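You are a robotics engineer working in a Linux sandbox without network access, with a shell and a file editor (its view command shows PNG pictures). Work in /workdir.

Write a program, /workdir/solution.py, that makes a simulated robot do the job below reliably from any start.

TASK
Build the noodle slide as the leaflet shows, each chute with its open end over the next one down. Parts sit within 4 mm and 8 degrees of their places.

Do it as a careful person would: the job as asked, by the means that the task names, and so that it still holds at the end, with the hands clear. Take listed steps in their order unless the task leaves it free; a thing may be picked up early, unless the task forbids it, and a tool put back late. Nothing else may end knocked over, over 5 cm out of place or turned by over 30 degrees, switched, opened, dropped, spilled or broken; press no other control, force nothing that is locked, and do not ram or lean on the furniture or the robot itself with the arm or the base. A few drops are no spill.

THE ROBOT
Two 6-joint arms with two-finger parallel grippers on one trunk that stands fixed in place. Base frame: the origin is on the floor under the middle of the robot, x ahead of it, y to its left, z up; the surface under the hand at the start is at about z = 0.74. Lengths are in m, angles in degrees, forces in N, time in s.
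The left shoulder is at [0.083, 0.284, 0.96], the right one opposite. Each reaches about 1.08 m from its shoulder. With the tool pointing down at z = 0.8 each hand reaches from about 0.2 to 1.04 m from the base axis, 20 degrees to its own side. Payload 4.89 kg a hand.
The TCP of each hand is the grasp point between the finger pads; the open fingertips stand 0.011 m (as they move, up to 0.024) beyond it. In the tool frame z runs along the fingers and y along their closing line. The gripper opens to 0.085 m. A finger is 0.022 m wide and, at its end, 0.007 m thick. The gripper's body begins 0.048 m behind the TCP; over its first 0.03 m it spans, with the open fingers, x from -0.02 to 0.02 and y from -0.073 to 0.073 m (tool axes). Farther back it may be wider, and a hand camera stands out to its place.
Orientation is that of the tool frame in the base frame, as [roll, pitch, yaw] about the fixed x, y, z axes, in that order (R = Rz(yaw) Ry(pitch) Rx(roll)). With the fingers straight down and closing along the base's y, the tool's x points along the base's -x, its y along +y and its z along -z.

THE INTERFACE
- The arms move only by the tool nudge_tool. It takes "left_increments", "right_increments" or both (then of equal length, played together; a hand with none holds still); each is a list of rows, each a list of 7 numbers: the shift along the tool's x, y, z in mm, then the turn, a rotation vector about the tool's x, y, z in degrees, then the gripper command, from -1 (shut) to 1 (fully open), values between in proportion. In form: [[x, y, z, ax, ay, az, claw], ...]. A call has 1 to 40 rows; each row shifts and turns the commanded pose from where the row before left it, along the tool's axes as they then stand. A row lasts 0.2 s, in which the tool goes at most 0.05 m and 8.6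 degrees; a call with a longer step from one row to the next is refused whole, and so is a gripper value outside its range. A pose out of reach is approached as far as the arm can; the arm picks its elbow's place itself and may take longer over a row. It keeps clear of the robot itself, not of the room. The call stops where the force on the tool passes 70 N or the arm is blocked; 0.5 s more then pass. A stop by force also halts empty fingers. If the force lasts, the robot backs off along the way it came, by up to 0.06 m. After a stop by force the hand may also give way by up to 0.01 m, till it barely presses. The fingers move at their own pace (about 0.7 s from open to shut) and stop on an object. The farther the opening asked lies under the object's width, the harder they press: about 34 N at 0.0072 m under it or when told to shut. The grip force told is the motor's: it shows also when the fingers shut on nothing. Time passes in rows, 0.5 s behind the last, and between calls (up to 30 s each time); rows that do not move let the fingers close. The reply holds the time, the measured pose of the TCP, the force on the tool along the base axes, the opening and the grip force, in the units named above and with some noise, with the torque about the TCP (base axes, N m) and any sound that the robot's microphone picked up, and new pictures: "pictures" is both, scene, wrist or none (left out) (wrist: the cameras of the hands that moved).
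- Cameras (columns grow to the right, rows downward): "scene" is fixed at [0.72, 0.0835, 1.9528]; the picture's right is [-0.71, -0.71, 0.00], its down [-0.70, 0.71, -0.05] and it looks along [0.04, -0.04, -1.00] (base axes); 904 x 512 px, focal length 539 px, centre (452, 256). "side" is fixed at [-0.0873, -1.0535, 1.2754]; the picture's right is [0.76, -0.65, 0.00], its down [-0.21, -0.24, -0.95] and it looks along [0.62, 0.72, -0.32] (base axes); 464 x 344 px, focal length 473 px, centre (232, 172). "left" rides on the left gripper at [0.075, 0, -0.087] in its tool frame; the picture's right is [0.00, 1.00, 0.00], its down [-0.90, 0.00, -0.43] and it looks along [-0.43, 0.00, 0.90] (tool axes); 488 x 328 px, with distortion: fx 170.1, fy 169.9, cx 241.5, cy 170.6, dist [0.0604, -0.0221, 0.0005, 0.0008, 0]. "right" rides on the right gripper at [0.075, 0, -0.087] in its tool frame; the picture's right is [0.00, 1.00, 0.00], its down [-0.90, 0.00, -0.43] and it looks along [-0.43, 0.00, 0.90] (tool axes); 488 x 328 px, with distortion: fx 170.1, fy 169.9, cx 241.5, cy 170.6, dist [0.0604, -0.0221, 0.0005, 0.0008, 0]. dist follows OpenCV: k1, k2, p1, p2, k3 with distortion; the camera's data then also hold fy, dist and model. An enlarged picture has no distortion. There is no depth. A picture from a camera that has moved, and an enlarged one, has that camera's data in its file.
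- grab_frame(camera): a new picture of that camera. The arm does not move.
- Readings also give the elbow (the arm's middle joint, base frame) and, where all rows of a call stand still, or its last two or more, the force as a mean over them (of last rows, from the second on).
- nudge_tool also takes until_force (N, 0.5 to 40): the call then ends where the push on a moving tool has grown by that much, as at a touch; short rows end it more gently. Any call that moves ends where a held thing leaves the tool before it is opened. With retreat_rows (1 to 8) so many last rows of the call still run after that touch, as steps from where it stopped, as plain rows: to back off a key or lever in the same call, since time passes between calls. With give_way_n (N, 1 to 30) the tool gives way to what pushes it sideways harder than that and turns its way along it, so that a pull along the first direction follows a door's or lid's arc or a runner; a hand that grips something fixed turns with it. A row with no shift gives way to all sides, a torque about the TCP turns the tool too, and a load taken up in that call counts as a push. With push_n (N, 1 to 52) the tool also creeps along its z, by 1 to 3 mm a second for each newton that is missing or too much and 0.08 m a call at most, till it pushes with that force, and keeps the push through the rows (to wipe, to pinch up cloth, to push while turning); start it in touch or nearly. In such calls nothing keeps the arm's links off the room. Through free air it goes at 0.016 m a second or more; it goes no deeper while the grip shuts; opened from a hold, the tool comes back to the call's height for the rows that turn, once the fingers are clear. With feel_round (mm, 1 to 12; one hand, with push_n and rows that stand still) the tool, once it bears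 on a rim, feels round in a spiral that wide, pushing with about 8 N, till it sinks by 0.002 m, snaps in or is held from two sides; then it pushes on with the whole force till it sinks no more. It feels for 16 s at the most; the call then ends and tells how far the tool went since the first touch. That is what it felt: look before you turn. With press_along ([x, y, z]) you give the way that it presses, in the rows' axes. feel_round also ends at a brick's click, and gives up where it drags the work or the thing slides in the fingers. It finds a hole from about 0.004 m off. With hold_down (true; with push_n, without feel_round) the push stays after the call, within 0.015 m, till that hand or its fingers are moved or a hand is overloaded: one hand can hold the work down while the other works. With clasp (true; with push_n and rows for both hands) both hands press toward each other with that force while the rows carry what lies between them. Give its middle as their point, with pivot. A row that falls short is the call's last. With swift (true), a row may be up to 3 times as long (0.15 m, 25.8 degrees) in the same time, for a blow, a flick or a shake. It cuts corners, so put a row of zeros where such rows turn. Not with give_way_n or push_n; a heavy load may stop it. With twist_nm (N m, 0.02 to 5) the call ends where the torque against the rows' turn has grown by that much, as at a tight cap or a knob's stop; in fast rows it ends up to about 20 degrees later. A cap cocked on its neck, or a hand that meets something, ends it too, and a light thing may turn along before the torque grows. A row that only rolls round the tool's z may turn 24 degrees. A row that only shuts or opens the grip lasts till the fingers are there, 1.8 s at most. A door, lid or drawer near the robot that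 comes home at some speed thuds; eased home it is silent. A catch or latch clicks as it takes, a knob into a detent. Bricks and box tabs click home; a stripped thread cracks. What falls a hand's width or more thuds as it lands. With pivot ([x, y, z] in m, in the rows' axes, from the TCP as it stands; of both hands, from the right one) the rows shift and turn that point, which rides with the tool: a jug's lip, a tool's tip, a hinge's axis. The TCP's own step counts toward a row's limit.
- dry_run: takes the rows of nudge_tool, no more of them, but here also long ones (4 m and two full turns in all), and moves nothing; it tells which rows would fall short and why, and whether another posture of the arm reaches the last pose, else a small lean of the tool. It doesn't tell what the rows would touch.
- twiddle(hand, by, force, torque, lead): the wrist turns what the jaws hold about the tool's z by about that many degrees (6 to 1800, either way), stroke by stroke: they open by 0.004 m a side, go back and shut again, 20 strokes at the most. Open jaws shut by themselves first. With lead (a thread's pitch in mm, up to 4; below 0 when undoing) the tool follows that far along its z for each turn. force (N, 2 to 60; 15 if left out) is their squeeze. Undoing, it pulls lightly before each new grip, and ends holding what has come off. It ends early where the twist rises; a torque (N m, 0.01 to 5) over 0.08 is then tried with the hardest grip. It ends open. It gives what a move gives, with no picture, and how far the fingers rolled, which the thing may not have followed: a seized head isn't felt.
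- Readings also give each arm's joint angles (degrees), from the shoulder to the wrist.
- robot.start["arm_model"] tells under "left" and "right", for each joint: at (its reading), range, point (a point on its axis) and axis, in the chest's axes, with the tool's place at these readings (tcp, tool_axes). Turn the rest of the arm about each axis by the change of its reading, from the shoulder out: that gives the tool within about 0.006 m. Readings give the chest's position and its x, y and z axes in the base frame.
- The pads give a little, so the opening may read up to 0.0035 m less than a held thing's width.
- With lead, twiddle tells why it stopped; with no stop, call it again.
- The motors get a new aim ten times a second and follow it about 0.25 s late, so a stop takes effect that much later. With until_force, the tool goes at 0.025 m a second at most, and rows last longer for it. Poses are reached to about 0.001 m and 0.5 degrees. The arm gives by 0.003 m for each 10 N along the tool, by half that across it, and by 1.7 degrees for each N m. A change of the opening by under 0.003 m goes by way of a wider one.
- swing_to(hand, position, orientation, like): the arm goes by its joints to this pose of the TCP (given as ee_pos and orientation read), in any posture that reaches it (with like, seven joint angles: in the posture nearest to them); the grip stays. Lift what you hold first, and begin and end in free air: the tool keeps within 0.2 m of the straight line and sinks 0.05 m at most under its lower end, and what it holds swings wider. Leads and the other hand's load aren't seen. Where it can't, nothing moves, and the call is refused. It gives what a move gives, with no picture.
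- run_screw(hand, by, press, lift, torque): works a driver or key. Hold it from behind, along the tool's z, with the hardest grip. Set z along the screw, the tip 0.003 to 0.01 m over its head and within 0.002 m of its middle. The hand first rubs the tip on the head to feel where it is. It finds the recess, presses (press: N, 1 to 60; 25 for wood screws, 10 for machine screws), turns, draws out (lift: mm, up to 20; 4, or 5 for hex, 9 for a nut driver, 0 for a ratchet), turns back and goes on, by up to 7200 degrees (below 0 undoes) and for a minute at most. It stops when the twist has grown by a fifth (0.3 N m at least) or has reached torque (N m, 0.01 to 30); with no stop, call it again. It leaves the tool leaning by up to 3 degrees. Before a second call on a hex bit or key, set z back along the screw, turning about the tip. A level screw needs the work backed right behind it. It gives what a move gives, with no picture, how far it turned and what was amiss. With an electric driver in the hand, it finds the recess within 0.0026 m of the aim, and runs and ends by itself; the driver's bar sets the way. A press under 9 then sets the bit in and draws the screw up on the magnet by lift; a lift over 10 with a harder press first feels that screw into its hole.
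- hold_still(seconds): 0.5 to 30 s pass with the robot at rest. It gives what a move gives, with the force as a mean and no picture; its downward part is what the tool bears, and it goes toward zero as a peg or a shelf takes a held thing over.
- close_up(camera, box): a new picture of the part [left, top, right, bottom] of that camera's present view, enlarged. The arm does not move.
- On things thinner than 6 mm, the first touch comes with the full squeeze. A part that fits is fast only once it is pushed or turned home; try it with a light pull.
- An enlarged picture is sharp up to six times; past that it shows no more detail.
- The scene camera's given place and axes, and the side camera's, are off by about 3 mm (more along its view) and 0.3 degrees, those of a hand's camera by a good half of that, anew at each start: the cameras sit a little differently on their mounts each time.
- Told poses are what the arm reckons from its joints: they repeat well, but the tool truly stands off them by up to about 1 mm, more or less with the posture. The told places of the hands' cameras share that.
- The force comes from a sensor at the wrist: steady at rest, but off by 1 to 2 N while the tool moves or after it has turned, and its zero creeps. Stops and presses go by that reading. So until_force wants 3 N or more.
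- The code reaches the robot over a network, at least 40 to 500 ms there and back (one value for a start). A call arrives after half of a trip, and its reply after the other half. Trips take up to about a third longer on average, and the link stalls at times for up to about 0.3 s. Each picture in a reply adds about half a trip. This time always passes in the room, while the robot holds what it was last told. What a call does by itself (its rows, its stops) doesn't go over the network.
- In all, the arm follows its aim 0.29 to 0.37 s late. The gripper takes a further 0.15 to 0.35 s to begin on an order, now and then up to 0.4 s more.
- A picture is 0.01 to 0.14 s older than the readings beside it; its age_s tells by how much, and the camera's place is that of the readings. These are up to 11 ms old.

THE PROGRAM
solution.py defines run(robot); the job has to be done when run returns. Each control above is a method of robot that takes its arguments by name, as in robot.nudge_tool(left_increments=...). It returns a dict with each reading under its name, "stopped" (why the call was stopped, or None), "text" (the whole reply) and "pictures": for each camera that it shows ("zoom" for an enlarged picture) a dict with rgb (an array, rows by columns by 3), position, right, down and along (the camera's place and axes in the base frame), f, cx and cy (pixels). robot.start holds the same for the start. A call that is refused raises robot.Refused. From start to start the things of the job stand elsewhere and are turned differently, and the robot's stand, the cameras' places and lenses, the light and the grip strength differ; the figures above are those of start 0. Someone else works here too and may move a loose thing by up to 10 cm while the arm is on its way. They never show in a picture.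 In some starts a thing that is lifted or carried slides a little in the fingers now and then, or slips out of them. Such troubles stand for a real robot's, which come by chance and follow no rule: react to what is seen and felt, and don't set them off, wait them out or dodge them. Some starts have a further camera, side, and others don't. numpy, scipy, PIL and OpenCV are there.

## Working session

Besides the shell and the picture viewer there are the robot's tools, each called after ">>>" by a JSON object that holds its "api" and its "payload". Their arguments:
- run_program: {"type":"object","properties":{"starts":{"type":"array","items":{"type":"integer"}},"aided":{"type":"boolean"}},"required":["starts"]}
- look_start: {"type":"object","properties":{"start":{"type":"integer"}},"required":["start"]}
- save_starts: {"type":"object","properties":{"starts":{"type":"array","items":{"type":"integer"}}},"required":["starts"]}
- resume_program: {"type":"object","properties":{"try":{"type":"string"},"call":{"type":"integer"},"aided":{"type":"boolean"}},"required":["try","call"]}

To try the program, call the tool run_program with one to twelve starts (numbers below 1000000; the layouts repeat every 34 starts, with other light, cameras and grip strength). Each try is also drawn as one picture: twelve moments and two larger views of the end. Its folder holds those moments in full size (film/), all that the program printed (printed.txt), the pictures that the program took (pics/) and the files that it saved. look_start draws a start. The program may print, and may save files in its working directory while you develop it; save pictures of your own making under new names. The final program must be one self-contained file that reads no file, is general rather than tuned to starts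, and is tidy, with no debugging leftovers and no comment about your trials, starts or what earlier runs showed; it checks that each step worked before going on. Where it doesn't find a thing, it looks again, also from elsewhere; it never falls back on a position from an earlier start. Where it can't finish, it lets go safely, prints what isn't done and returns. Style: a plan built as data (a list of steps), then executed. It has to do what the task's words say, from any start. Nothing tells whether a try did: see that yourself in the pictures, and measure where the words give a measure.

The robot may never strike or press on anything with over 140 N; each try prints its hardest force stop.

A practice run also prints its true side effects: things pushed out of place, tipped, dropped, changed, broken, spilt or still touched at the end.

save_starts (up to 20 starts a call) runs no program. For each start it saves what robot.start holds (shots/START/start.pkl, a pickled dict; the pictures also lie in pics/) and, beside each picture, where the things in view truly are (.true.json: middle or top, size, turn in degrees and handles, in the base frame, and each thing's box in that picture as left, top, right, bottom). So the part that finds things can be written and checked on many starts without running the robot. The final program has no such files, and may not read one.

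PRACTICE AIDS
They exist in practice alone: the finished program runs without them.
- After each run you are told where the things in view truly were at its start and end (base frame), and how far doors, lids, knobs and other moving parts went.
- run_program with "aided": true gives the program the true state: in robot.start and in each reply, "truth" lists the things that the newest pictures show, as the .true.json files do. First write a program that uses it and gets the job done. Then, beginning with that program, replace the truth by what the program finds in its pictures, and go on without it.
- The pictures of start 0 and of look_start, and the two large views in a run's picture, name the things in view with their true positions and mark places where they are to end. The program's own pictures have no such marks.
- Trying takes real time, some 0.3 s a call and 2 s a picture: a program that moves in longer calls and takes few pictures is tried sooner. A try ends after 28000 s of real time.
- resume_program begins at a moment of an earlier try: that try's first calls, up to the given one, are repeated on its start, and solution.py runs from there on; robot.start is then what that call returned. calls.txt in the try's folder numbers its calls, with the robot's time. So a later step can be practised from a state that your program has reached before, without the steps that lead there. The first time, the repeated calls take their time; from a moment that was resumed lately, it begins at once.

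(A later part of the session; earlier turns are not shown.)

View /workdir/dev/o.png

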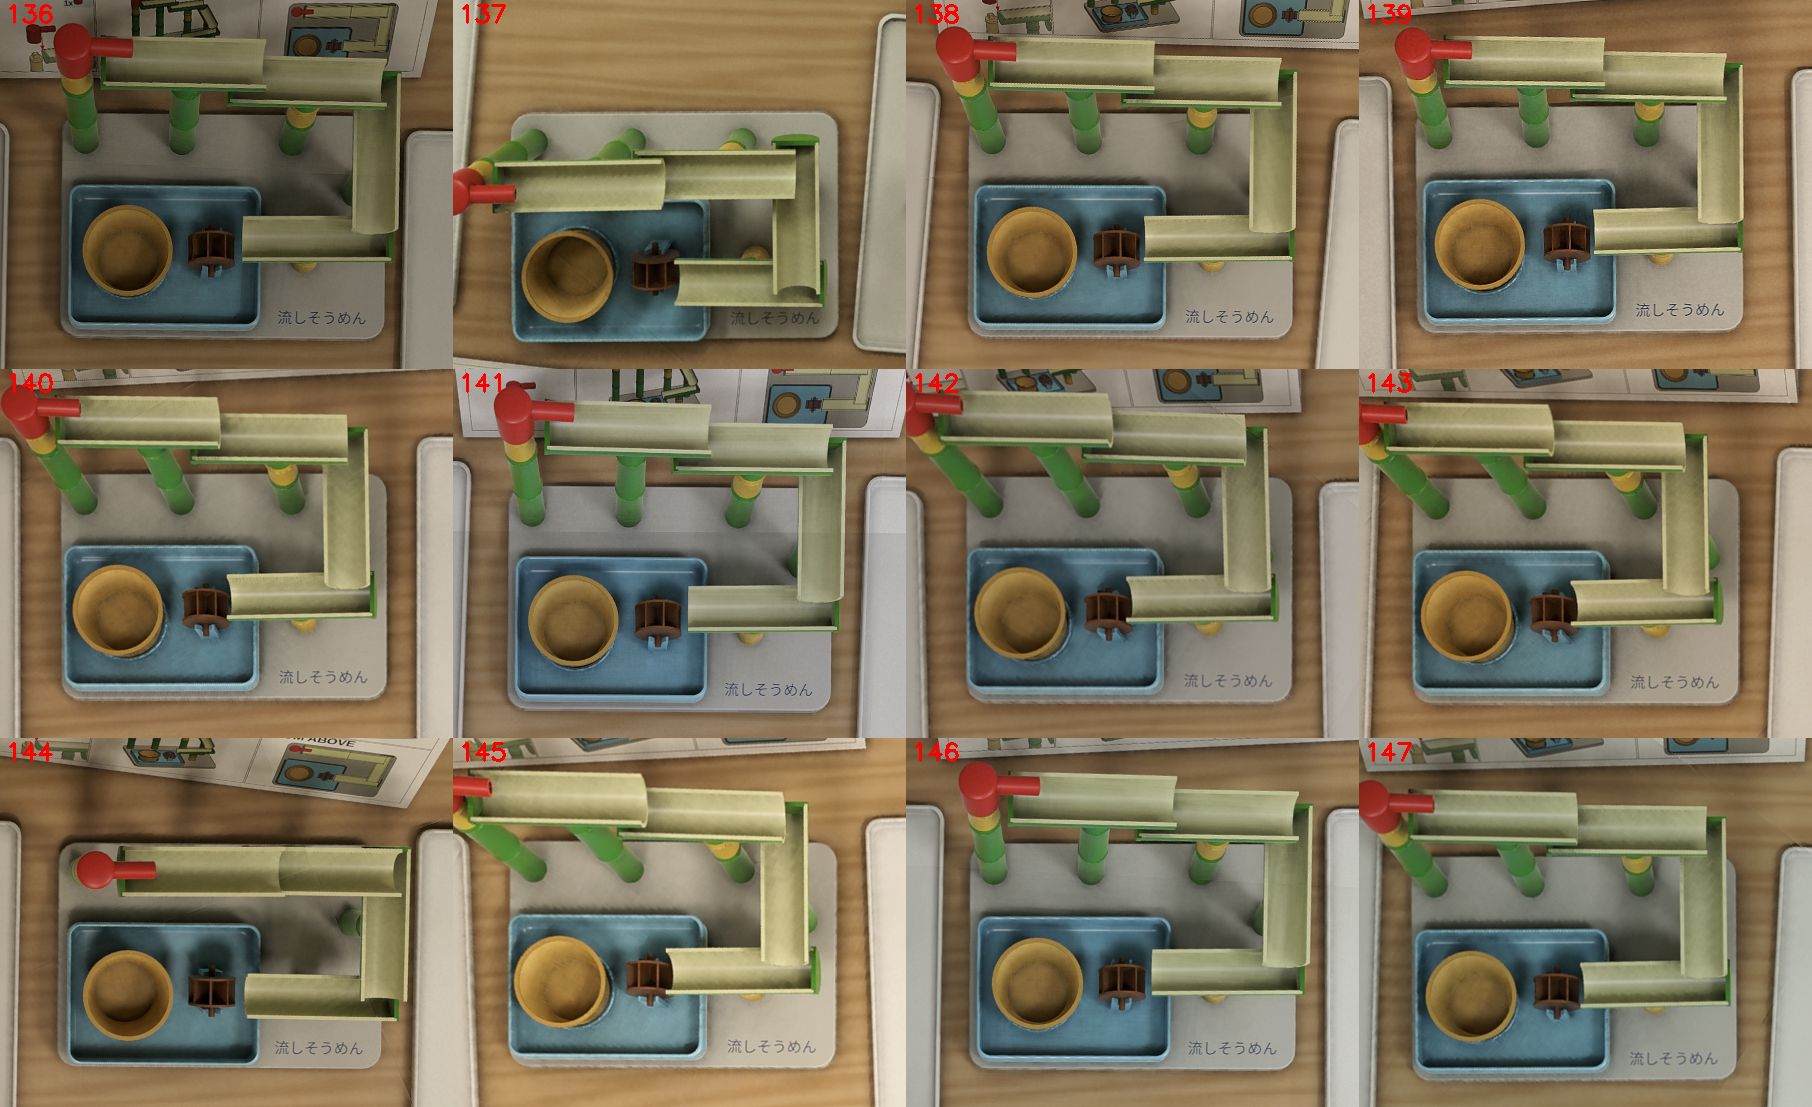

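>>> {"api": "run_program", "payload": {"starts": [148,149,150,151,152,153,154,155,64,65,66,67]}}

```text
start 148: the program ran to its end; ended at 941 s after 453 calls; force stops 0; side effects: none; picture: runs/027_start148/film.png
truly, at the start (base frame, m): noodle slide base middle [0.858, -0.052, 0.765], turned -90.0 degrees; short post middle [0.883, 0.272, 0.768], turned 85.0 degrees; chute middle [0.695, -0.308, 0.765], turned -89.0 degrees; long post middle [0.889, 0.163, 0.786], turned 75.0 degrees; chute middle [0.818, -0.333, 0.765], turned -4.0 degrees; long post middle [0.716, 0.066, 0.782], turned -53.0 degrees; short post middle [0.757, 0.377, 0.768], turned 37.0 degrees; chute middle [0.945, -0.518, 0.761], turned -179.0 degrees; long post middle [0.767, 0.162, 0.786], turned -121.0 degrees; long post middle [0.755, 0.32, 0.786], turned 165.0 degrees; chute middle [0.932, -0.304, 0.765], turned -89.0 degrees; long post middle [1.065, 0.2, 0.782], turned 147.0 degrees; long post middle [0.642, 0.101, 0.782], turned -148.0 degrees; short post middle [0.72, 0.461, 0.764], turned -41.0 degrees; spout middle [0.679, -0.168, 0.759], turned 135.0 degrees; water wheel middle [0.905, -0.428, 0.769], turned -89.0 degrees
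truly, at the end (base frame, m): noodle slide base middle [0.858, -0.052, 0.765], turned -90.0 degrees; short post middle [0.939, 0.08, 0.922], turned 89.0 degrees; chute middle [0.938, -0.008, 0.919], turned -90.0 degrees; long post middle [0.938, -0.012, 0.796], turned 89.0 degrees; chute middle [0.826, -0.133, 0.811], turned 89.0 degrees; long post middle [0.939, 0.08, 0.796], turned 0.0 degrees; short post middle [0.938, -0.118, 0.85], turned -1.0 degrees; chute middle [0.938, -0.114, 0.883], turned -91.0 degrees; long post middle [0.889, -0.177, 0.796], turned -179.0 degrees; long post middle [0.939, 0.08, 0.868], turned 180.0 degrees; chute middle [0.894, -0.177, 0.847], turned -180.0 degrees; long post middle [0.938, -0.012, 0.868], turned 91.0 degrees; long post middle [0.938, -0.118, 0.796], turned 180.0 degrees; short post middle [0.826, -0.129, 0.778], turned -91.0 degrees; spout middle [0.938, 0.064, 0.953], turned -91.0 degrees; water wheel middle [0.827, -0.04, 0.782], turned -91.0 degrees

start 149: the program ran to its end; ended at 963 s after 451 calls; force stops 0; side effects: none; picture: runs/027_start149/film.png
truly, at the start (base frame, m): noodle slide base middle [0.817, 0.045, 0.765], turned 180.0 degrees; short post middle [0.818, 0.362, 0.768], turned 126.0 degrees; chute middle [0.723, -0.435, 0.761], turned 24.0 degrees; long post middle [0.628, 0.134, 0.782], turned 132.0 degrees; chute middle [0.776, -0.216, 0.765], turned -90.0 degrees; long post middle [0.701, 0.592, 0.782], turned 10.0 degrees; short post middle [0.917, 0.201, 0.764], turned 68.0 degrees; chute middle [0.855, -0.216, 0.765], turned -90.0 degrees; long post middle [0.794, 0.196, 0.782], turned 98.0 degrees; long post middle [1.022, 0.329, 0.782], turned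 50.0 degrees; chute middle [1.013, -0.328, 0.761], turned -100.0 degrees; long post middle [0.9, 0.586, 0.782], turned 108.0 degrees; long post middle [0.653, 0.198, 0.782], turned 142.0 degrees; short post middle [0.957, 0.453, 0.768], turned 33.0 degrees; spout middle [0.794, -0.332, 0.763], turned -96.0 degrees; water wheel middle [0.905, -0.34, 0.769], turned -90.0 degrees
truly, at the end (base frame, m): noodle slide base middle [0.817, 0.045, 0.765], turned 180.0 degrees; short post middle [0.741, 0.078, 0.778], turned 90.0 degrees; chute middle [0.737, 0.078, 0.811], turned 0.0 degrees; long post middle [0.692, 0.014, 0.796], turned 90.0 degrees; chute middle [0.757, -0.034, 0.883], turned 179.0 degrees; long post middle [0.752, -0.035, 0.796], turned -1.0 degrees; short post middle [0.752, -0.034, 0.85], turned 89.0 degrees; chute middle [0.692, 0.009, 0.847], turned 89.0 degrees; long post middle [0.949, -0.036, 0.796], turned 179.0 degrees; long post middle [0.857, -0.035, 0.868], turned -1.0 degrees; chute middle [0.862, -0.035, 0.919], turned 179.0 degrees; long post middle [0.857, -0.035, 0.796], turned 89.0 degrees; long post middle [0.949, -0.036, 0.868], turned 90.0 degrees; short post middle [0.949, -0.036, 0.922], turned 0.0 degrees; spout middle [0.932, -0.035, 0.953], turned 179.0 degrees; water wheel middle [0.829, 0.076, 0.782], turned -1.0 degrees
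Setback: the chute is not between the fingers

start 150: the program ran to its end; ended at 1017 s after 513 calls; force stops 0; side effects: none; picture: runs/027_start150/film.png
truly, at the start (base frame, m): noodle slide base middle [0.853, 0.058, 0.765], turned -92.0 degrees; short post middle [1.034, 0.435, 0.764], turned 32.0 degrees; chute middle [0.692, -0.171, 0.765], turned -144.0 degrees; long post middle [0.914, 0.451, 0.786], turned 107.0 degrees; chute middle [0.786, -0.209, 0.765], turned -102.0 degrees; long post middle [0.817, 0.51, 0.782], turned -140.0 degrees; short post middle [0.653, 0.07, 0.764], turned 81.0 degrees; chute middle [0.781, -0.43, 0.761], turned 169.0 degrees; long post middle [0.676, -0.016, 0.782], turned 166.0 degrees; long post middle [0.756, 0.561, 0.782], turned 116.0 degrees; chute middle [0.941, -0.242, 0.765], turned -102.0 degrees; long post middle [0.75, 0.417, 0.786], turned 139.0 degrees; long post middle [0.639, 0.175, 0.782], turned 120.0 degrees; short post middle [0.627, 0.403, 0.764], turned -85.0 degrees; spout middle [1.037, -0.363, 0.759], turned -122.0 degrees; water wheel middle [0.886, -0.357, 0.769], turned -102.0 degrees
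truly, at the end (base frame, m): noodle slide base middle [0.853, 0.058, 0.765], turned -92.0 degrees; short post middle [0.937, 0.187, 0.922], turned -2.0 degrees; chute middle [0.82, -0.022, 0.811], turned 88.0 degrees; long post middle [0.934, 0.096, 0.796], turned 88.0 degrees; chute middle [0.932, -0.004, 0.883], turned -92.0 degrees; long post middle [0.937, 0.187, 0.868], turned 177.0 degrees; short post middle [0.932, -0.009, 0.85], turned 88.0 degrees; chute middle [0.886, -0.068, 0.847], turned 179.0 degrees; long post middle [0.932, -0.009, 0.796], turned 178.0 degrees; long post middle [0.934, 0.096, 0.868], turned -1.0 degrees; chute middle [0.935, 0.1, 0.919], turned -91.0 degrees; long post middle [0.882, -0.068, 0.796], turned 90.0 degrees; long post middle [0.937, 0.187, 0.796], turned 178.0 degrees; short post middle [0.819, -0.018, 0.778], turned -92.0 degrees; spout middle [0.937, 0.171, 0.953], turned -92.0 degrees; water wheel middle [0.822, 0.07, 0.782], turned -92.0 degrees
Setback: the short post is not in the fingers

start 151: the program ran to its end; ended at 916 s after 496 calls; force stops 0; side effects: none; picture: runs/027_start151/film.png
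truly, at the start (base frame, m): noodle slide base middle [0.886, -0.151, 0.765], turned -91.0 degrees; short post middle [1.006, 0.121, 0.768], turned 61.0 degrees; chute middle [0.71, -0.271, 0.761], turned 81.0 degrees; long post middle [0.932, 0.144, 0.786], turned 10.0 degrees; chute middle [0.777, -0.393, 0.765], turned -164.0 degrees; long post middle [0.796, 0.196, 0.786], turned -8.0 degrees; short post middle [0.676, -0.039, 0.764], turned 130.0 degrees; chute middle [0.947, -0.654, 0.761], turned -174.0 degrees; long post middle [0.705, -0.166, 0.782], turned 39.0 degrees; long post middle [0.927, 0.253, 0.786], turned 96.0 degrees; chute middle [0.973, -0.4, 0.765], turned -128.0 degrees; long post middle [0.737, -0.01, 0.782], turned 19.0 degrees; long post middle [0.725, -0.106, 0.782], turned -128.0 degrees; short post middle [1.069, 0.227, 0.764], turned 65.0 degrees; spout middle [0.827, -0.524, 0.763], turned 26.0 degrees; water wheel middle [0.955, -0.54, 0.769], turned -90.0 degrees
truly, at the end (base frame, m): noodle slide base middle [0.886, -0.151, 0.765], turned -91.0 degrees; short post middle [0.969, -0.021, 0.922], turned 89.0 degrees; chute middle [0.92, -0.277, 0.847], turned 179.0 degrees; long post middle [0.966, -0.113, 0.868], turned -2.0 degrees; chute middle [0.851, -0.233, 0.811], turned 89.0 degrees; long post middle [0.915, -0.277, 0.796], turned -1.0 degrees; short post middle [0.852, -0.228, 0.778], turned 89.0 degrees; chute middle [0.966, -0.108, 0.919], turned -91.0 degrees; long post middle [0.969, -0.021, 0.796], turned -2.0 degrees; long post middle [0.969, -0.021, 0.868], turned 90.0 degrees; chute middle [0.965, -0.213, 0.883], turned -91.0 degrees; long post middle [0.967, -0.113, 0.796], turned -2.0 degrees; long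 post middle [0.965, -0.218, 0.796], turned -91.0 degrees; short post middle [0.965, -0.218, 0.85], turned 89.0 degrees; spout middle [0.969, -0.037, 0.953], turned -92.0 degrees; water wheel middle [0.854, -0.138, 0.782], turned -91.0 degrees
Setback: the chute is not between the fingers

start 152: the program ran to its end; ended at 820 s after 446 calls; force stops 0; side effects: none; picture: runs/027_start152/film.png
truly, at the start (base frame, m): noodle slide base middle [0.808, -0.106, 0.765], turned -2.0 degrees; short post middle [0.681, 0.086, 0.764], turned -144.0 degrees; chute middle [0.765, -0.307, 0.765], turned 73.0 degrees; long post middle [0.898, 0.104, 0.782], turned 100.0 degrees; chute middle [0.813, -0.532, 0.761], turned -75.0 degrees; long post middle [0.621, 0.312, 0.782], turned 109.0 degrees; short post middle [0.688, 0.468, 0.764], turned 156.0 degrees; chute middle [0.855, -0.316, 0.765], turned -90.0 degrees; long post middle [0.787, 0.429, 0.782], turned 11.0 degrees; long post middle [0.809, 0.271, 0.786], turned 179.0 degrees; chute middle [1.101, -0.411, 0.761], turned 97.0 degrees; long post middle [0.909, 0.043, 0.782], turned -119.0 degrees; long post middle [0.717, 0.324, 0.786], turned 155.0 degrees; short post middle [0.715, 0.169, 0.768], turned 178.0 degrees; spout middle [0.663, -0.54, 0.759], turned -140.0 degrees; water wheel middle [0.905, -0.44, 0.769], turned -90.0 degrees
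truly, at the end (base frame, m): noodle slide base middle [0.808, -0.106, 0.765], turned -2.0 degrees; short post middle [0.885, -0.14, 0.778], turned 178.0 degrees; chute middle [0.872, -0.028, 0.883], turned -2.0 degrees; long post middle [0.771, -0.024, 0.868], turned 88.0 degrees; chute middle [0.889, -0.14, 0.811], turned 178.0 degrees; long post middle [0.934, -0.078, 0.796], turned 88.0 degrees; short post middle [0.877, -0.028, 0.85], turned 88.0 degrees; chute middle [0.934, -0.074, 0.847], turned -92.0 degrees; long post middle [0.679, -0.021, 0.868], turned -2.0 degrees; long post middle [0.679, -0.022, 0.796], turned 178.0 degrees; chute middle [0.767, -0.024, 0.919], turned -2.0 degrees; long post middle [0.876, -0.028, 0.796], turned -92.0 degrees; long post middle [0.771, -0.025, 0.796], turned 88.0 degrees; short post middle [0.68, -0.021, 0.922], turned 178.0 degrees; spout middle [0.696, -0.022, 0.953], turned -2.0 degrees; water wheel middle [0.795, -0.138, 0.782], turned -2.0 degrees

start 153: the program ran to its end; ended at 831 s after 448 calls; force stops 0; side effects: none; picture: runs/027_start153/film.png
truly, at the start (base frame, m): noodle slide base middle [0.833, -0.033, 0.765], turned -91.0 degrees; short post middle [0.624, 0.193, 0.764], turned 65.0 degrees; chute middle [0.697, -0.316, 0.765], turned -90.0 degrees; long post middle [0.852, 0.174, 0.786], turned 27.0 degrees; chute middle [0.776, -0.316, 0.765], turned -90.0 degrees; long post middle [0.676, 0.322, 0.786], turned -142.0 degrees; short post middle [0.721, 0.454, 0.764], turned -122.0 degrees; chute middle [0.792, -0.503, 0.761], turned 81.0 degrees; long post middle [0.818, 0.353, 0.786], turned -169.0 degrees; long post middle [0.677, -0.001, 0.782],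 turned -65.0 degrees; chute middle [1.079, -0.278, 0.761], turned 8.0 degrees; long post middle [0.731, 0.19, 0.786], turned 138.0 degrees; long post middle [0.668, 0.121, 0.782], turned -163.0 degrees; short post middle [0.741, 0.351, 0.768], turned -160.0 degrees; spout middle [0.667, -0.441, 0.763], turned 120.0 degrees; water wheel middle [0.905, -0.44, 0.769], turned -90.0 degrees
truly, at the end (base frame, m): noodle slide base middle [0.833, -0.033, 0.765], turned -91.0 degrees; short post middle [0.801, -0.11, 0.778], turned -1.0 degrees; chute middle [0.913, -0.094, 0.883], turned -91.0 degrees; long post middle [0.914, 0.006, 0.796], turned 0.0 degrees; chute middle [0.801, -0.115, 0.811], turned 89.0 degrees; long post middle [0.914, 0.098, 0.868], turned 179.0 degrees; short post middle [0.915, 0.098, 0.922], turned -90.0 degrees; chute middle [0.868, -0.159, 0.847], turned 180.0 degrees; long post middle [0.914, 0.006, 0.868], turned 180.0 degrees; long post middle [0.913, -0.099, 0.796], turned -91.0 degrees; chute middle [0.914, 0.011, 0.919], turned -91.0 degrees; long post middle [0.864, -0.159, 0.796], turned 90.0 degrees; long post middle [0.915, 0.098, 0.796], turned -90.0 degrees; short post middle [0.913, -0.099, 0.85], turned 179.0 degrees; spout middle [0.914, 0.082, 0.953], turned -90.0 degrees; water wheel middle [0.803, -0.021, 0.782], turned -91.0 degrees

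start 154: the program ran to its end; ended at 880 s after 453 calls; force stops 0; side effects: none; picture: runs/027_start154/film.png
truly, at the start (base frame, m): noodle slide base middle [0.835, -0.045, 0.765], turned -90.0 degrees; short post middle [0.638, 0.156, 0.764], turned 56.0 degrees; chute middle [0.697, -0.316, 0.765], turned -90.0 degrees; long post middle [0.609, 0.246, 0.782], turned 39.0 degrees; chute middle [0.776, -0.316, 0.765], turned -90.0 degrees; long post middle [0.775, 0.509, 0.782], turned 158.0 degrees; short post middle [0.687, 0.322, 0.768], turned -166.0 degrees; chute middle [0.922, -0.57, 0.761], turned 15.0 degrees; long post middle [0.988, 0.006, 0.782], turned 27.0 degrees; long post middle [0.931, 0.436, 0.782], turned 143.0 degrees; chute middle [0.934, -0.316, 0.765], turned -90.0 degrees; long post middle [0.818, 0.297, 0.786], turned 164.0 degrees; long post middle [0.675, 0.069, 0.782], turned 83.0 degrees; short post middle [0.774, 0.303, 0.768], turned 164.0 degrees; spout middle [0.69, -0.532, 0.759], turned 47.0 degrees; water wheel middle [0.905, -0.44, 0.769], turned -90.0 degrees
truly, at the end (base frame, m): noodle slide base middle [0.835, -0.045, 0.765], turned -90.0 degrees; short post middle [0.803, -0.122, 0.778], turned 0.0 degrees; chute middle [0.916, -0.106, 0.883], turned -90.0 degrees; long post middle [0.915, -0.111, 0.796], turned 0.0 degrees; chute middle [0.871, -0.17, 0.847], turned -180.0 degrees; long post middle [0.867, -0.17, 0.796], turned 91.0 degrees; short post middle [0.915, -0.111, 0.85], turned 179.0 degrees; chute middle [0.804, -0.126, 0.811], turned 90.0 degrees; long post middle [0.915, -0.005, 0.868], turned -89.0 degrees; long post middle [0.915, -0.005, 0.796], turned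 91.0 degrees; chute middle [0.915, -0.001, 0.919], turned -90.0 degrees; long post middle [0.916, 0.087, 0.868], turned 179.0 degrees; long post middle [0.915, 0.087, 0.796], turned 180.0 degrees; short post middle [0.916, 0.087, 0.922], turned -180.0 degrees; spout middle [0.916, 0.071, 0.953], turned -89.0 degrees; water wheel middle [0.804, -0.034, 0.782], turned -90.0 degrees

start 155: the program ran to its end; ended at 980 s after 350 calls; force stops 0; side effects: slide wheel on the floor; picture: runs/027_start155/film.png
truly, at the start (base frame, m): noodle slide base middle [0.8, 0.106, 0.765], turned 179.0 degrees; short post middle [0.789, 0.556, 0.764], turned 11.0 degrees; chute middle [0.763, -0.067, 0.761], turned 23.0 degrees; long post middle [1.108, 0.315, 0.782], turned 159.0 degrees; chute middle [0.776, -0.216, 0.765], turned -90.0 degrees; long post middle [0.807, 0.459, 0.786], turned -141.0 degrees; short post middle [0.625, 0.439, 0.764], turned -2.0 degrees; chute middle [0.855, -0.216, 0.765], turned -90.0 degrees; long post middle [0.93, 0.293, 0.786], turned -43.0 degrees; long post middle [0.627, 0.368, 0.782], turned 73.0 degrees; chute middle [0.956, -0.186, 0.765], turned 105.0 degrees; long post middle [0.81, 0.404, 0.786], turned -29.0 degrees; long post middle [0.87, 0.294, 0.786], turned -22.0 degrees; short post middle [0.738, 0.286, 0.768], turned 81.0 degrees; spout middle [0.71, -0.49, 0.759], turned 180.0 degrees; water wheel middle [0.905, -0.34, 0.769], turned -90.0 degrees
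truly, at the end (base frame, m): noodle slide base middle [0.875, -0.224, 0.803], turned 113.0 degrees; short post middle [0.789, 0.556, 0.764], turned 11.0 degrees; chute middle [0.763, -0.067, 0.761], turned 23.0 degrees; long post middle [1.108, 0.315, 0.782], turned 159.0 degrees; chute middle [0.768, -0.247, 0.766], turned -97.0 degrees; long post middle [0.807, 0.459, 0.786], turned -141.0 degrees; short post middle [0.625, 0.439, 0.764], turned -2.0 degrees; chute middle [0.846, -0.258, 0.766], turned -101.0 degrees; long post middle [0.93, 0.293, 0.786], turned -43.0 degrees; long post middle [0.627, 0.368, 0.782], turned 73.0 degrees; chute middle [0.951, -0.246, 0.766], turned 95.0 degrees; long post middle [0.81, 0.404, 0.786], turned -29.0 degrees; long post middle [0.87, 0.294, 0.786], turned -22.0 degrees; short post middle [0.738, 0.286, 0.768], turned 81.0 degrees; spout middle [0.71, -0.49, 0.759], turned 180.0 degrees; water wheel middle [0.42, -0.419, 0.022], turned -3.0 degrees
Setback: the base is not where it was
Setback: the water wheel is not in the fingers
Setback: no water wheel is to be seen
Setback: no water wheel is to be seen
Setback: no water wheel is to be seen
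Setback: no water wheel is to be seen
Not done: water wheel on the forks, cup on the ring, long post on the first peg, long post on the second peg, long post on the third peg, long post on the fourth peg, short post on the fifth peg, long post on the first peg, long post on the second peg, short post on the first peg, short post on the third peg, chute on the fifth peg, chute on the fourth peg, chute on the third peg, chute on the second peg, spout on the first peg

start 64: the program ran to its end; ended at 871 s after 450 calls; force stops 0; side effects: none; picture: runs/027_start64/film.png
truly, at the start (base frame, m): noodle slide base middle [0.835, -0.095, 0.765], turned -90.0 degrees; short post middle [0.73, 0.414, 0.764], turned 26.0 degrees; chute middle [0.697, -0.335, 0.765], turned 97.0 degrees; long post middle [0.806, 0.112, 0.786], turned 143.0 degrees; chute middle [0.776, -0.366, 0.765], turned -90.0 degrees; long post middle [0.636, 0.229, 0.782], turned 1.0 degrees; short post middle [0.894, 0.142, 0.768], turned 47.0 degrees; chute middle [0.83, -0.396, 0.765], turned -90.0 degrees; long post middle [0.804, 0.443, 0.782], turned -103.0 degrees; long post middle [0.936, 0.305, 0.786], turned 100.0 degrees; chute middle [1.005, -0.441, 0.761], turned -53.0 degrees; long post middle [0.65, -0.042, 0.782], turned -143.0 degrees; long post middle [0.634, 0.056, 0.782], turned 113.0 degrees; short post middle [0.704, 0.174, 0.768], turned 101.0 degrees; spout middle [0.916, -0.335, 0.763], turned 159.0 degrees; water wheel middle [0.905, -0.49, 0.769], turned -90.0 degrees
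truly, at the end (base frame, m): noodle slide base middle [0.835, -0.095, 0.765], turned -90.0 degrees; short post middle [0.915, -0.16, 0.85], turned -89.0 degrees; chute middle [0.803, -0.177, 0.811], turned 90.0 degrees; long post middle [0.915, -0.16, 0.796], turned 90.0 degrees; chute middle [0.915, -0.051, 0.919], turned -90.0 degrees; long post middle [0.867, -0.22, 0.796], turned 0.0 degrees; short post middle [0.915, 0.037, 0.922], turned 90.0 degrees; chute middle [0.915, -0.156, 0.883], turned -89.0 degrees; long post middle [0.915, 0.037, 0.868], turned -89.0 degrees; long post middle [0.915, -0.055, 0.868], turned 90.0 degrees; chute middle [0.871, -0.22, 0.847], turned -180.0 degrees; long post middle [0.915, -0.056, 0.796], turned -180.0 degrees; long post middle [0.915, 0.037, 0.796], turned 90.0 degrees; short post middle [0.803, -0.172, 0.778], turned 90.0 degrees; spout middle [0.915, 0.021, 0.953], turned -91.0 degrees; water wheel middle [0.804, -0.083, 0.782], turned -90.0 degrees

start 65: the program ran to its end; ended at 1083 s after 538 calls; force stops 0; side effects: none; picture: runs/027_start65/film.png
truly, at the start (base frame, m): noodle slide base middle [0.866, -0.034, 0.765], turned -84.0 degrees; short post middle [0.849, 0.164, 0.768], turned 49.0 degrees; chute middle [0.684, -0.198, 0.761], turned 86.0 degrees; long post middle [0.779, 0.447, 0.782], turned 130.0 degrees; chute middle [0.816, -0.3, 0.765], turned 35.0 degrees; long post middle [0.75, 0.286, 0.786], turned -79.0 degrees; short post middle [0.675, 0.438, 0.764], turned -177.0 degrees; chute middle [0.86, -0.491, 0.761], turned 0.0 degrees; long post middle [0.641, 0.297, 0.782], turned -119.0 degrees; long post middle [0.724, 0.348, 0.786], turned -24.0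 degrees; chute middle [1.031, -0.382, 0.757], turned 77.0 degrees; long post middle [0.663, 0.111, 0.782], turned 166.0 degrees; long post middle [0.64, -0.008, 0.782], turned -131.0 degrees; short post middle [0.916, 0.191, 0.768], turned -45.0 degrees; spout middle [0.682, -0.562, 0.759], turned -173.0 degrees; water wheel middle [0.914, -0.424, 0.769], turned -86.0 degrees
truly, at the end (base frame, m): noodle slide base middle [0.866, -0.034, 0.765], turned -84.0 degrees; short post middle [0.952, -0.09, 0.85], turned 5.0 degrees; chute middle [0.916, -0.155, 0.847], turned -175.0 degrees; long post middle [0.932, 0.106, 0.868], turned 96.0 degrees; chute middle [0.952, -0.086, 0.883], turned -85.0 degrees; long post middle [0.942, 0.014, 0.796], turned 7.0 degrees; short post middle [0.842, -0.114, 0.778], turned -174.0 degrees; chute middle [0.843, -0.118, 0.811], turned 96.0 degrees; long post middle [0.911, -0.155, 0.796], turned -175.0 degrees; long post middle [0.941, 0.014, 0.868], turned -175.0 degrees; chute middle [0.941, 0.018, 0.919], turned -84.0 degrees; long post middle [0.953, -0.09, 0.796], turned -174.0 degrees; long post middle [0.932, 0.106, 0.796], turned -85.0 degrees; short post middle [0.932, 0.106, 0.922], turned 6.0 degrees; spout middle [0.933, 0.09, 0.953], turned -84.0 degrees; water wheel middle [0.834, -0.025, 0.782], turned -84.0 degrees

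start 66: the program ran to its end; ended at 1004 s after 460 calls; force stops 0; side effects: none; picture: runs/027_start66/film.png
truly, at the start (base frame, m): noodle slide base middle [0.85, 0.154, 0.765], turned -85.0 degrees; short post middle [0.685, 0.259, 0.764], turned 62.0 degrees; chute middle [0.697, -0.116, 0.765], turned -90.0 degrees; long post middle [0.773, 0.693, 0.782], turned 166.0 degrees; chute middle [0.804, -0.337, 0.761], turned -84.0 degrees; long post middle [0.723, 0.413, 0.786], turned -52.0 degrees; short post middle [0.624, 0.367, 0.764], turned 171.0 degrees; chute middle [0.855, -0.116, 0.765], turned -90.0 degrees; long post middle [0.622, 0.411, 0.782], turned -90.0 degrees; long post middle [0.635, 0.149, 0.782], turned -3.0 degrees; chute middle [1.028, -0.196, 0.761], turned -48.0 degrees; long post middle [1.031, 0.532, 0.782], turned 56.0 degrees; long post middle [1.101, 0.402, 0.782], turned 17.0 degrees; short post middle [0.93, 0.367, 0.768], turned -49.0 degrees; spout middle [0.672, 0.014, 0.759], turned -40.0 degrees; water wheel middle [0.905, -0.24, 0.769], turned -90.0 degrees
truly, at the end (base frame, m): noodle slide base middle [0.85, 0.154, 0.765], turned -85.0 degrees; short post middle [0.919, 0.293, 0.922], turned 95.0 degrees; chute middle [0.826, 0.071, 0.811], turned 95.0 degrees; long post middle [0.927, 0.201, 0.796], turned -176.0 degrees; chute middle [0.935, 0.101, 0.883], turned -85.0 degrees; long post middle [0.936, 0.096, 0.796], turned 5.0 degrees; short post middle [0.936, 0.096, 0.85], turned 95.0 degrees; chute middle [0.898, 0.032, 0.847], turned -175.0 degrees; long post middle [0.893, 0.032, 0.796], turned -175.0 degrees; long post middle [0.919, 0.292, 0.796], turned 5.0 degrees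; chute middle [0.927, 0.205, 0.919], turned -85.0 degrees; long post middle [0.919, 0.293, 0.868], turned 5.0 degrees; long post middle [0.927, 0.201, 0.868], turned 5.0 degrees; short post middle [0.825, 0.075, 0.778], turned -85.0 degrees; spout middle [0.92, 0.277, 0.953], turned -85.0 degrees; water wheel middle [0.819, 0.164, 0.782], turned -85.0 degrees

start 67: the program ran to its end; ended at 899 s after 461 calls; force stops 0; side effects: none; picture: runs/027_start67/film.png
truly, at the start (base frame, m): noodle slide base middle [0.849, -0.064, 0.765], turned -90.0 degrees; short post middle [0.919, 0.313, 0.768], turned 172.0 degrees; chute middle [0.678, -0.096, 0.761], turned 89.0 degrees; long post middle [0.627, 0.104, 0.782], turned 116.0 degrees; chute middle [0.781, -0.534, 0.761], turned -107.0 degrees; long post middle [0.704, 0.186, 0.786], turned 102.0 degrees; short post middle [0.656, 0.048, 0.764], turned 25.0 degrees; chute middle [0.855, -0.316, 0.765], turned -90.0 degrees; long post middle [0.873, 0.317, 0.786], turned 14.0 degrees; long post middle [0.923, 0.404, 0.782], turned 24.0 degrees; chute middle [0.959, -0.305, 0.765], turned -167.0 degrees; long post middle [0.869, 0.417, 0.782], turned -81.0 degrees; long post middle [0.805, 0.446, 0.782], turned 43.0 degrees; short post middle [0.684, 0.24, 0.768], turned 101.0 degrees; spout middle [0.72, -0.4, 0.763], turned 97.0 degrees; water wheel middle [0.905, -0.44, 0.769], turned -90.0 degrees
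truly, at the end (base frame, m): noodle slide base middle [0.849, -0.064, 0.765], turned -90.0 degrees; short post middle [0.929, 0.068, 0.922], turned -177.0 degrees; chute middle [0.818, -0.145, 0.811], turned 90.0 degrees; long post middle [0.929, -0.023, 0.796], turned 89.0 degrees; chute middle [0.929, -0.019, 0.919], turned -89.0 degrees; long post middle [0.929, 0.068, 0.796], turned 180.0 degrees; short post middle [0.818, -0.141, 0.778], turned 0.0 degrees; chute middle [0.887, -0.188, 0.847], turned -179.0 degrees; long post middle [0.929, 0.068, 0.868], turned 1.0 degrees; long post middle [0.929, -0.023, 0.868], turned -89.0 degrees; chute middle [0.93, -0.123, 0.883], turned -90.0 degrees; long post middle [0.882, -0.188, 0.796], turned -179.0 degrees; long post middle [0.93, -0.128, 0.796], turned 0.0 degrees; short post middle [0.93, -0.128, 0.85], turned 90.0 degrees; spout middle [0.929, 0.052, 0.953], turned -87.0 degrees; water wheel middle [0.816, -0.052, 0.782], turned -89.0 degrees
```

View /workdir/runs/027_start155/film.png

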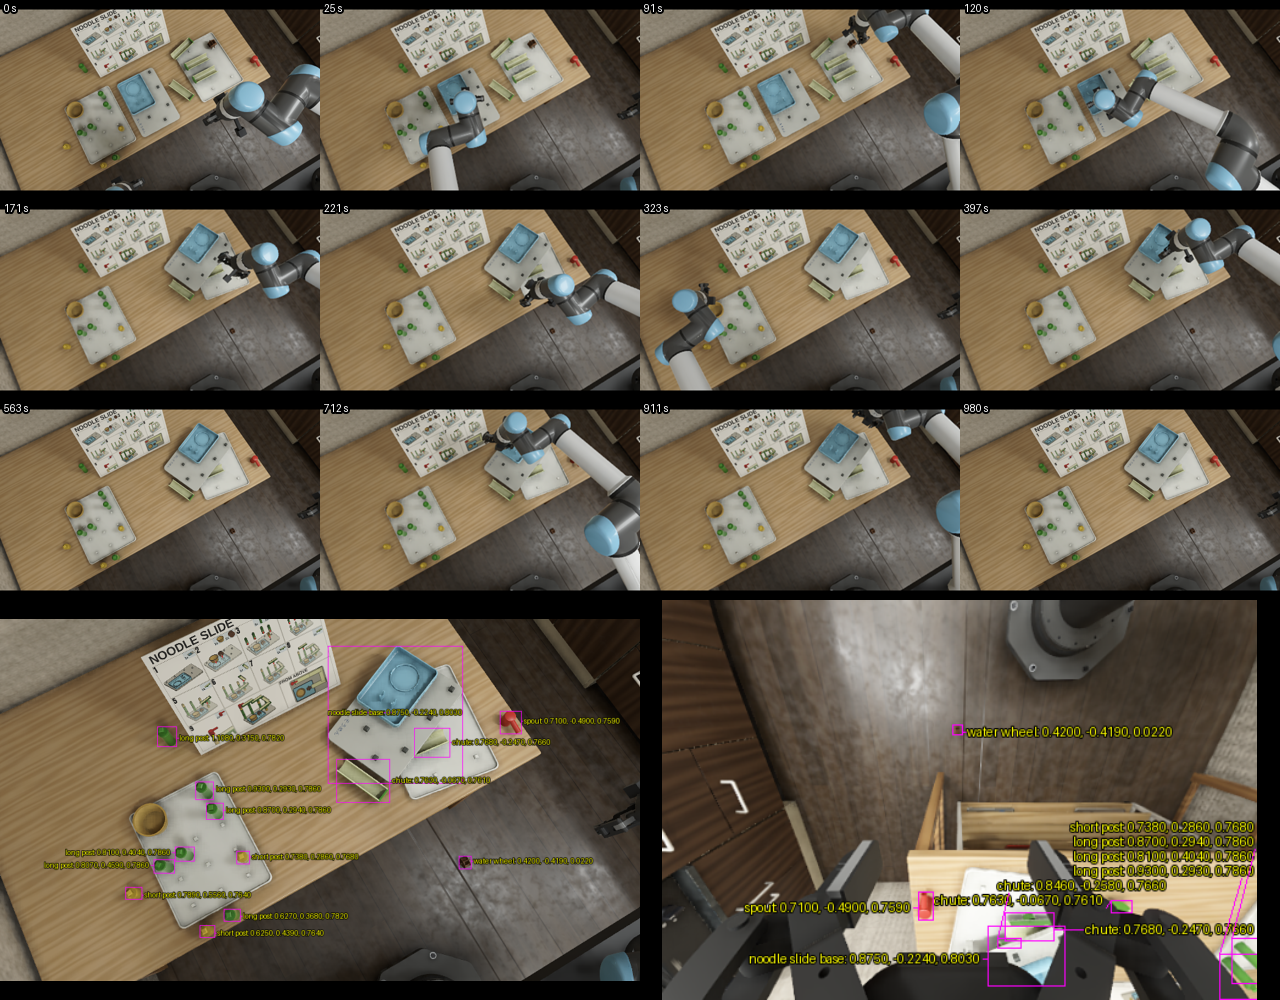

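```bash
cd /workdir; sed -n 1,130p runs/027_start155/calls.txt | awk '{printf "%s:%s:%s  ", $1,$2,$4} END{print ""}'; ls runs/027_start155/film; ls runs/027_start155/pics | grep -v json | tr '\n' ' ' | cut -c1-2500; cat dev/debug.py; cat dev/show.py
```

```text
1:2.4:nudge_tool  2:7.3:nudge_tool  3:7.3:grab_frame  4:7.7:close_up  5:7.8:close_up  6:7.9:close_up  7:8.0:close_up  8:8.1:close_up  9:8.2:close_up  10:8.4:close_up  11:8.5:close_up  12:20.0:nudge_tool  13:20.0:close_up  14:20.1:close_up  15:20.2:close_up  16:20.3:close_up  17:20.4:close_up  18:25.4:nudge_tool  19:25.5:close_up  20:25.6:close_up  21:25.7:close_up  22:25.8:close_up  23:25.9:close_up  24:30.9:nudge_tool  25:30.9:close_up  26:31.0:close_up  27:31.1:close_up  28:31.2:close_up  29:31.4:close_up  30:38.9:nudge_tool  31:46.8:nudge_tool  32:46.9:close_up  33:47.0:close_up  34:47.1:close_up  35:47.2:close_up  36:47.3:close_up  37:52.3:nudge_tool  38:52.4:close_up  39:52.5:close_up  40:52.6:close_up  41:52.8:close_up  42:52.9:close_up  43:58.0:nudge_tool  44:58.0:close_up  45:58.1:close_up  46:58.2:close_up  47:58.4:close_up  48:58.5:close_up  49:91.3:nudge_tool  50:91.3:close_up  51:93.7:nudge_tool  52:96.2:nudge_tool  53:96.3:close_up  54:99.3:nudge_tool  55:99.4:close_up  56:101.3:nudge_tool  57:103.5:nudge_tool  58:106.8:nudge_tool  59:112.3:nudge_tool  60:112.3:close_up  61:112.6:close_up  62:115.2:nudge_tool  63:116.7:nudge_tool  64:118.2:nudge_tool  65:119.5:nudge_tool  66:123.1:nudge_tool  67:124.5:nudge_tool  68:126.7:nudge_tool  69:128.3:nudge_tool  70:128.3:close_up  71:131.6:nudge_tool  72:135.7:nudge_tool  73:137.3:nudge_tool  74:143.9:nudge_tool  75:144.0:grab_frame  76:144.1:close_up  77:144.2:close_up  78:144.3:close_up  79:144.4:close_up  80:144.5:close_up  81:144.6:close_up  82:144.7:close_up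  83:144.8:close_up  84:156.1:nudge_tool  85:156.2:close_up  86:162.8:nudge_tool  87:162.9:close_up  88:171.2:nudge_tool  89:171.3:close_up  90:177.8:nudge_tool  91:177.9:close_up  92:181.9:nudge_tool  93:181.9:close_up  94:188.6:nudge_tool  95:188.6:close_up  96:194.7:nudge_tool  97:194.8:close_up  98:203.2:nudge_tool  99:203.3:close_up  100:208.4:nudge_tool  101:208.5:close_up  102:216.1:nudge_tool  103:216.2:close_up  104:220.7:nudge_tool  105:220.8:close_up  106:226.0:nudge_tool  107:226.0:close_up  108:232.0:nudge_tool  109:236.9:nudge_tool  110:237.0:close_up  111:242.8:nudge_tool  112:242.8:close_up  113:248.8:nudge_tool  114:248.9:close_up  115:254.5:nudge_tool  116:254.6:close_up  117:260.5:nudge_tool  118:260.6:close_up  119:265.8:nudge_tool  120:265.8:close_up  121:270.4:nudge_tool  122:276.4:nudge_tool  123:276.4:close_up  124:283.3:nudge_tool  125:283.3:close_up  126:288.1:nudge_tool  127:288.2:close_up  128:293.4:nudge_tool  129:293.4:close_up  130:300.4:nudge_tool  
00_0s.png
01_25s.png
02_91s.png
03_120s.png
04_171s.png
05_221s.png
06_323s.png
07_397s.png
08_563s.png
09_712s.png
10_911s.png
11_980s.png
000_left.png 000_right.png 000_scene.png 000_side.png 004_scene.png 005_zoom.png 006_zoom.png 007_zoom.png 008_zoom.png 009_zoom.png 010_zoom.png 011_zoom.png 012_zoom.png 015_zoom.png 016_zoom.png 017_zoom.png 018_zoom.png 019_zoom.png 022_zoom.png 023_zoom.png 024_zoom.png 025_zoom.png 026_zoom.png 029_zoom.png 030_zoom.png 031_zoom.png 032_zoom.png 033_zoom.png 038_zoom.png 039_zoom.png 040_zoom.png 041_zoom.png 042_zoom.png 045_zoom.png 046_zoom.png 047_zoom.png 048_zoom.png 049_zoom.png 052_zoom.png 053_zoom.png 054_zoom.png 055_zoom.png 056_zoom.png 059_zoom.png 062_zoom.png 065_zoom.png 071_zoom.png 072_zoom.png 084_zoom.png 091_scene.png 092_zoom.png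 093_zoom.png 094_zoom.png 095_zoom.png 096_zoom.png 097_zoom.png 098_zoom.png 099_zoom.png 102_zoom.png 104_zoom.png 107_zoom.png 109_zoom.png 112_zoom.png 114_zoom.png 117_zoom.png 119_zoom.png 122_zoom.png 124_zoom.png 127_zoom.png 129_zoom.png 133_zoom.png 135_zoom.png 137_zoom.png 140_zoom.png 142_zoom.png 144_zoom.png 148_zoom.png 150_zoom.png 153_zoom.png 155_zoom.png 159_zoom.png 161_zoom.png 163_zoom.png 166_zoom.png 168_zoom.png 170_zoom.png 173_scene.png 174_zoom.png 175_zoom.png 176_zoom.png 177_zoom.png 178_zoom.png 179_zoom.png 180_zoom.png 181_zoom.png 183_zoom.png 186_zoom.png 188_zoom.png 190_zoom.png 192_zoom.png 195_zoom.png 197_zoom.png 199_zoom.png 201_zoom.png 204_zoom.png 206_zoom.png 208_zoom.png 211_zoom.png 214_zoom.png 216_zoom.png 218_zoom.png 220_zoom.png 222_zoom.png 226_zoom.png 228_zoom.png 230_zoom.png 232_zoom.png 236_zoom.png 238_zoom.png 240_zoom.png 242_zoom.png 245_zoom.png 247_zoom.png 249_scene.png 250_zoom.png 251_zoom.png 252_zoom.png 253_zoom.png 254_zoom.png 255_zoom.png 256_zoom.png 257_zoom.png 259_zoom.png 261_zoom.png 263_zoom.png 266_zoom.png 268_zoom.png 270_zoom.png 272_zoom.png 274_zoom.png 276_zoom.png 279_zoom.png 281_zoom.png 283_zoom.png 286_zoom.png 288_zoom.png 290_zoom.png 293_zoom.png 295_zoom.png 297_zoom.png 300_zoom.png 302_zoom.png 304_zoom.png 307_zoom.png 310_zoom.png 312_zoom.png 314_zoom.png 316_zoom.png 318_zoom.png 321_zoom.png 323_scene.png 324_zoom.png 325_zoom.png 326_zoom.png 327_zoom.png 328_zoom.png 329_zoom.png 330_zoom.png 331_zoom.png 333_zoom.png 335_zoom.png 337_zoom.png 339_zoom.png 341_zoom.png 344_zoom.png 346_zoom.png 348_zoom.png 350_zoom.png 352_zoom.png 354_zoom.png 356_zoom.png 360_zoom.png 362_zoom.png 364_zoom.png 366_zoom.png 368_zoom.png 370_zoom.png 373_zoom.png 376_zoom.png 378_zoom.png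 380_zoom.png 383_zoom.p


# ======== development logging (not part of the final program)
import time as _time, traceback as _tb, pickle as _pickle
_S = {'t': 0, 'n': 0, 'truth': {}, 'force': {}}
def _d(P): return '(%.1f %.1f %.1f y%.1f t%.1f)' % (*(P[:3, 3] * 1000), math.degrees(math.atan2(P[1, 0], P[0, 0])), tilt_of(P))
def _tw(T):
    t = to_twist(T); return '[%.1f %.1f %.1f | %.1f %.1f %.1f]' % (*(t[:3] * 1000), *np.degrees(t[3:]))
_LOG = []; _LOOKS = []
def _log(*a):
    line = ' '.join(['%4d %5.0f' % (_S['n'], _S['t']), *map(str, a)]); _LOG.append(line)
    if a[0] in ('END',): print(line[:150])
    open('log.txt', 'a').write(line + '\n')
class _Robot:
    def __init__(s, r): s._r = r; s.start = r.start; s.Refused = r.Refused
    def __getattr__(s, name):
        f = getattr(s._r, name)
        def g(**k):
            _S['n'] += 1
            r = f(**k); _S['t'] = r.get('time_s', _S['t'])
            for side in ('left', 'right'):
                if side + '_contact_force' in r: _S['force'][side] = r[side + '_contact_force']
            if r.get('truth'): _S['truth'] = r['truth']
            if r.get('stopped') and 'as much as was asked' not in r['stopped']: _log('   stopped:', r['stopped'])
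            if 'out of reach' in r.get('text', ''): _log('   SHORT:', [l[-170:] for l in r['text'].split('\n') if 'out of reach' in l])
            if 'sound' in r.get('text', '') or 'heard' in r.get('text', ''): _log('   text:', [l for l in r['text'].split('\n') if 'sound' in l or 'heard' in l])
            return r
        return g
def _true(thing):
    c = [t for t in _S['truth'] or [] if t['name'].endswith(thing.kind.name)]
    if not c: return ''
    t = min(c, key=lambda t: np.linalg.norm(thing.middle - t['centre'])); P = thing.pose
    dy = (math.degrees(math.atan2(P[1, 0], P[0, 0])) - t['yaw'] + 180) % 360 - 180
    if thing.kind.height: dy = (dy + 45) % 90 - 45
    return 'ERR %s y%.1f t%.1f/%d' % (np.round((thing.middle - t['centre']) * 1000, 1), dy, tilt_of(P), t['tilt'])
def _wrap(cls, name, after):
    f = getattr(cls, name)
    def g(self, *a, **k):
        _S['q'] = []; t = _time.process_time(); r = f(self, *a, **k); after(self, r, _time.process_time() - t, *a); return r
    setattr(cls, name, g)
_refine = refine
def refine(*a, **k):
    r = _refine(*a, **k); _S.setdefault('q', []).append(round(float(r[0]), 2)); _S['lastq'] = _S.get('lastq', [])[-3:] + [r]; return r
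_wrap(Job, 'survey', lambda s, r, t: _log('survey %.0fs' % t, 'base', _d(s.base.pose), 'leaflet', s.leaflet and _d(s.leaflet.pose), 'missing', [k.name for k in KINDS if s.missing(k)], 'built', len(s.built), 'odd', [(p.kind.name, _d(p.pose), _true(p)) for p in s.loose if tilt_of(p.pose) > 3 or s.on_base(p.middle)]))
_wrap(Job, 'calibrate', lambda s, r, t: _log('mounts', *[_tw(a.mount) for a in s.arms], _tw(s.scene_mount), [a.gains.round(2) for a in s.arms]))
_wrap(Job, 'choose', lambda s, r, t, *a: _log('  choose %.1fs' % t, r and (r.arm.side, r.part.kind.name, _d(r.part.pose), 'w%d c%.1f slant %.0f' % (r.grip.width * 1000, r.grip.cost, 180 - tilt_of(r.part.pose @ r.grip.pose)), r.stage is not None and _d(r.stage))))
_wrap(Job, 'inspect', lambda s, r, t, arm, p: _log('  inspect', r and len(r), _S['q'], _d(p.pose), _true(p)))
_wrap(Job, 'examine', lambda s, r, t, p: _log('  examine', p.kind.name, r, len(_S['q']), max(_S['q'], default=0), _d(p.pose), _true(p)))
_wrap(Job, 'take_down', lambda s, r, t, p: _log('take down', r, len(s.built)))
_wrap(Job, 'take', lambda s, r, t, arm, p, g, v: _log('  took w%.1f' % (arm.width * 1000), _tw(p.local @ g.pose)))
_wrap(Job, 'check_hold', lambda s, r, t, arm: _log('  hold', _S['q'][:2], len(_S['q']) > 2 and max(_S['q']), 'w%.1f' % (arm.width * 1000), _tw(arm.load.local @ arm.grip.pose), 'loose', _tw(inverse(arm.pose) @ _S['lastq'][-1][1] @ arm.grip.pose), _true(arm.load)))
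_wrap(Job, 'measure_seat', lambda s, r, t, arm, st: _log('  seat', _S['q'], 'base', _d(s.base.pose), r is not None and _tw(inverse(s.base.pose) @ r @ turn(Z_AXIS, -st.facing))))
_wrap(Job, 'lower', lambda s, r, t, arm, goal, d: _log('  lower short %.1f' % (r * 1000), 'off', _tw(inverse(goal) @ arm.load.pose), 'F', _S['force'][arm.side]))
_wrap(Job, 'confirm', lambda s, r, t, arm, st, p: _log('BUILT', st.number, st.kind.name, st.site, _S['q'], _tw(inverse(s.place_of(st)) @ _S['lastq'][-1][1]), _true(p)))
_wrap(Job, 'audit', lambda s, r, t: _log('audit', _S['q'], len(s.built)))
_wrap(Job, 'put_away', lambda s, r, t, arm: _log('put away'))
_wrap(Job, 'set_down', lambda s, r, t, arm, st: _log('  set down', _d(st)))
_guarded = guarded
def guarded(action, *a):
    def inner(*a):
        try: return action(*a)
        except Setback: raise
        except Exception: _log('CRASH', _tb.format_exc()); print(_tb.format_exc()[-400:]); raise
    return _guarded(inner, *a)
_init = Setback.__init__
def _setback(self, *a):
    _init(self, *a); _log('SETBACK', *a, _S.get('q', [])[:4], _S.get('lastq') and _d(_S['lastq'][-1][1]))
Setback.__init__ = _setback
_run = run
def run(robot):
    t = _time.process_time()
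    try: _run(_Robot(robot))
    except Exception: _LOG.append(_tb.format_exc()); print(_tb.format_exc()[-500:])
    _log('END', 'cpu %.0f' % (_time.process_time() - t), 'built', len(_S['job'].built))
    open('log.txt', 'w').write('\n'.join(_LOG) + '\n'); _pickle.dump(_LOOKS, open('looks.pkl', 'wb'))
import sys as _sys
_jinit = Job.__init__
def _ji(self, r): _jinit(self, r); _S['job'] = self
Job.__init__ = _ji
_look = Arm.look
def _lk(self, *a, **k):
    v = _look(self, *a, **k); j = _S['job']; f = _sys._getframe(1)
    role = lambda t: 'held' if t.carrier in j.arms else 'loose' if t in j.loose else 'fixed'
    _LOOKS.append(dict(n=_S['n'], by=f.f_code.co_name, side=self.side, width=self.width, mount=self.mount, gains=self.gains, pose=self.pose,
                       truth=_S['truth'], past=k.get('past_load'), things=[(t.kind.name, t.pose, role(t)) for t in [j.base, j.leaflet, *j.loose, *j.built.values()] if t]))
    return v
Arm.look = _lk
from util import *
ims=[]
for a in sys.argv[1:]:
    r,s,ns=a.split('/'); L=looks(r,s)
    for n in ns.split(','):
        lo,hi=map(int,(n.split('-')*2)[:2]); ims+=[overlay(L[k],1.2) for k in sorted(L) if lo<=k<=hi]
mont(ims,'dev/o.png',min(3,len(ims)),1)
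```

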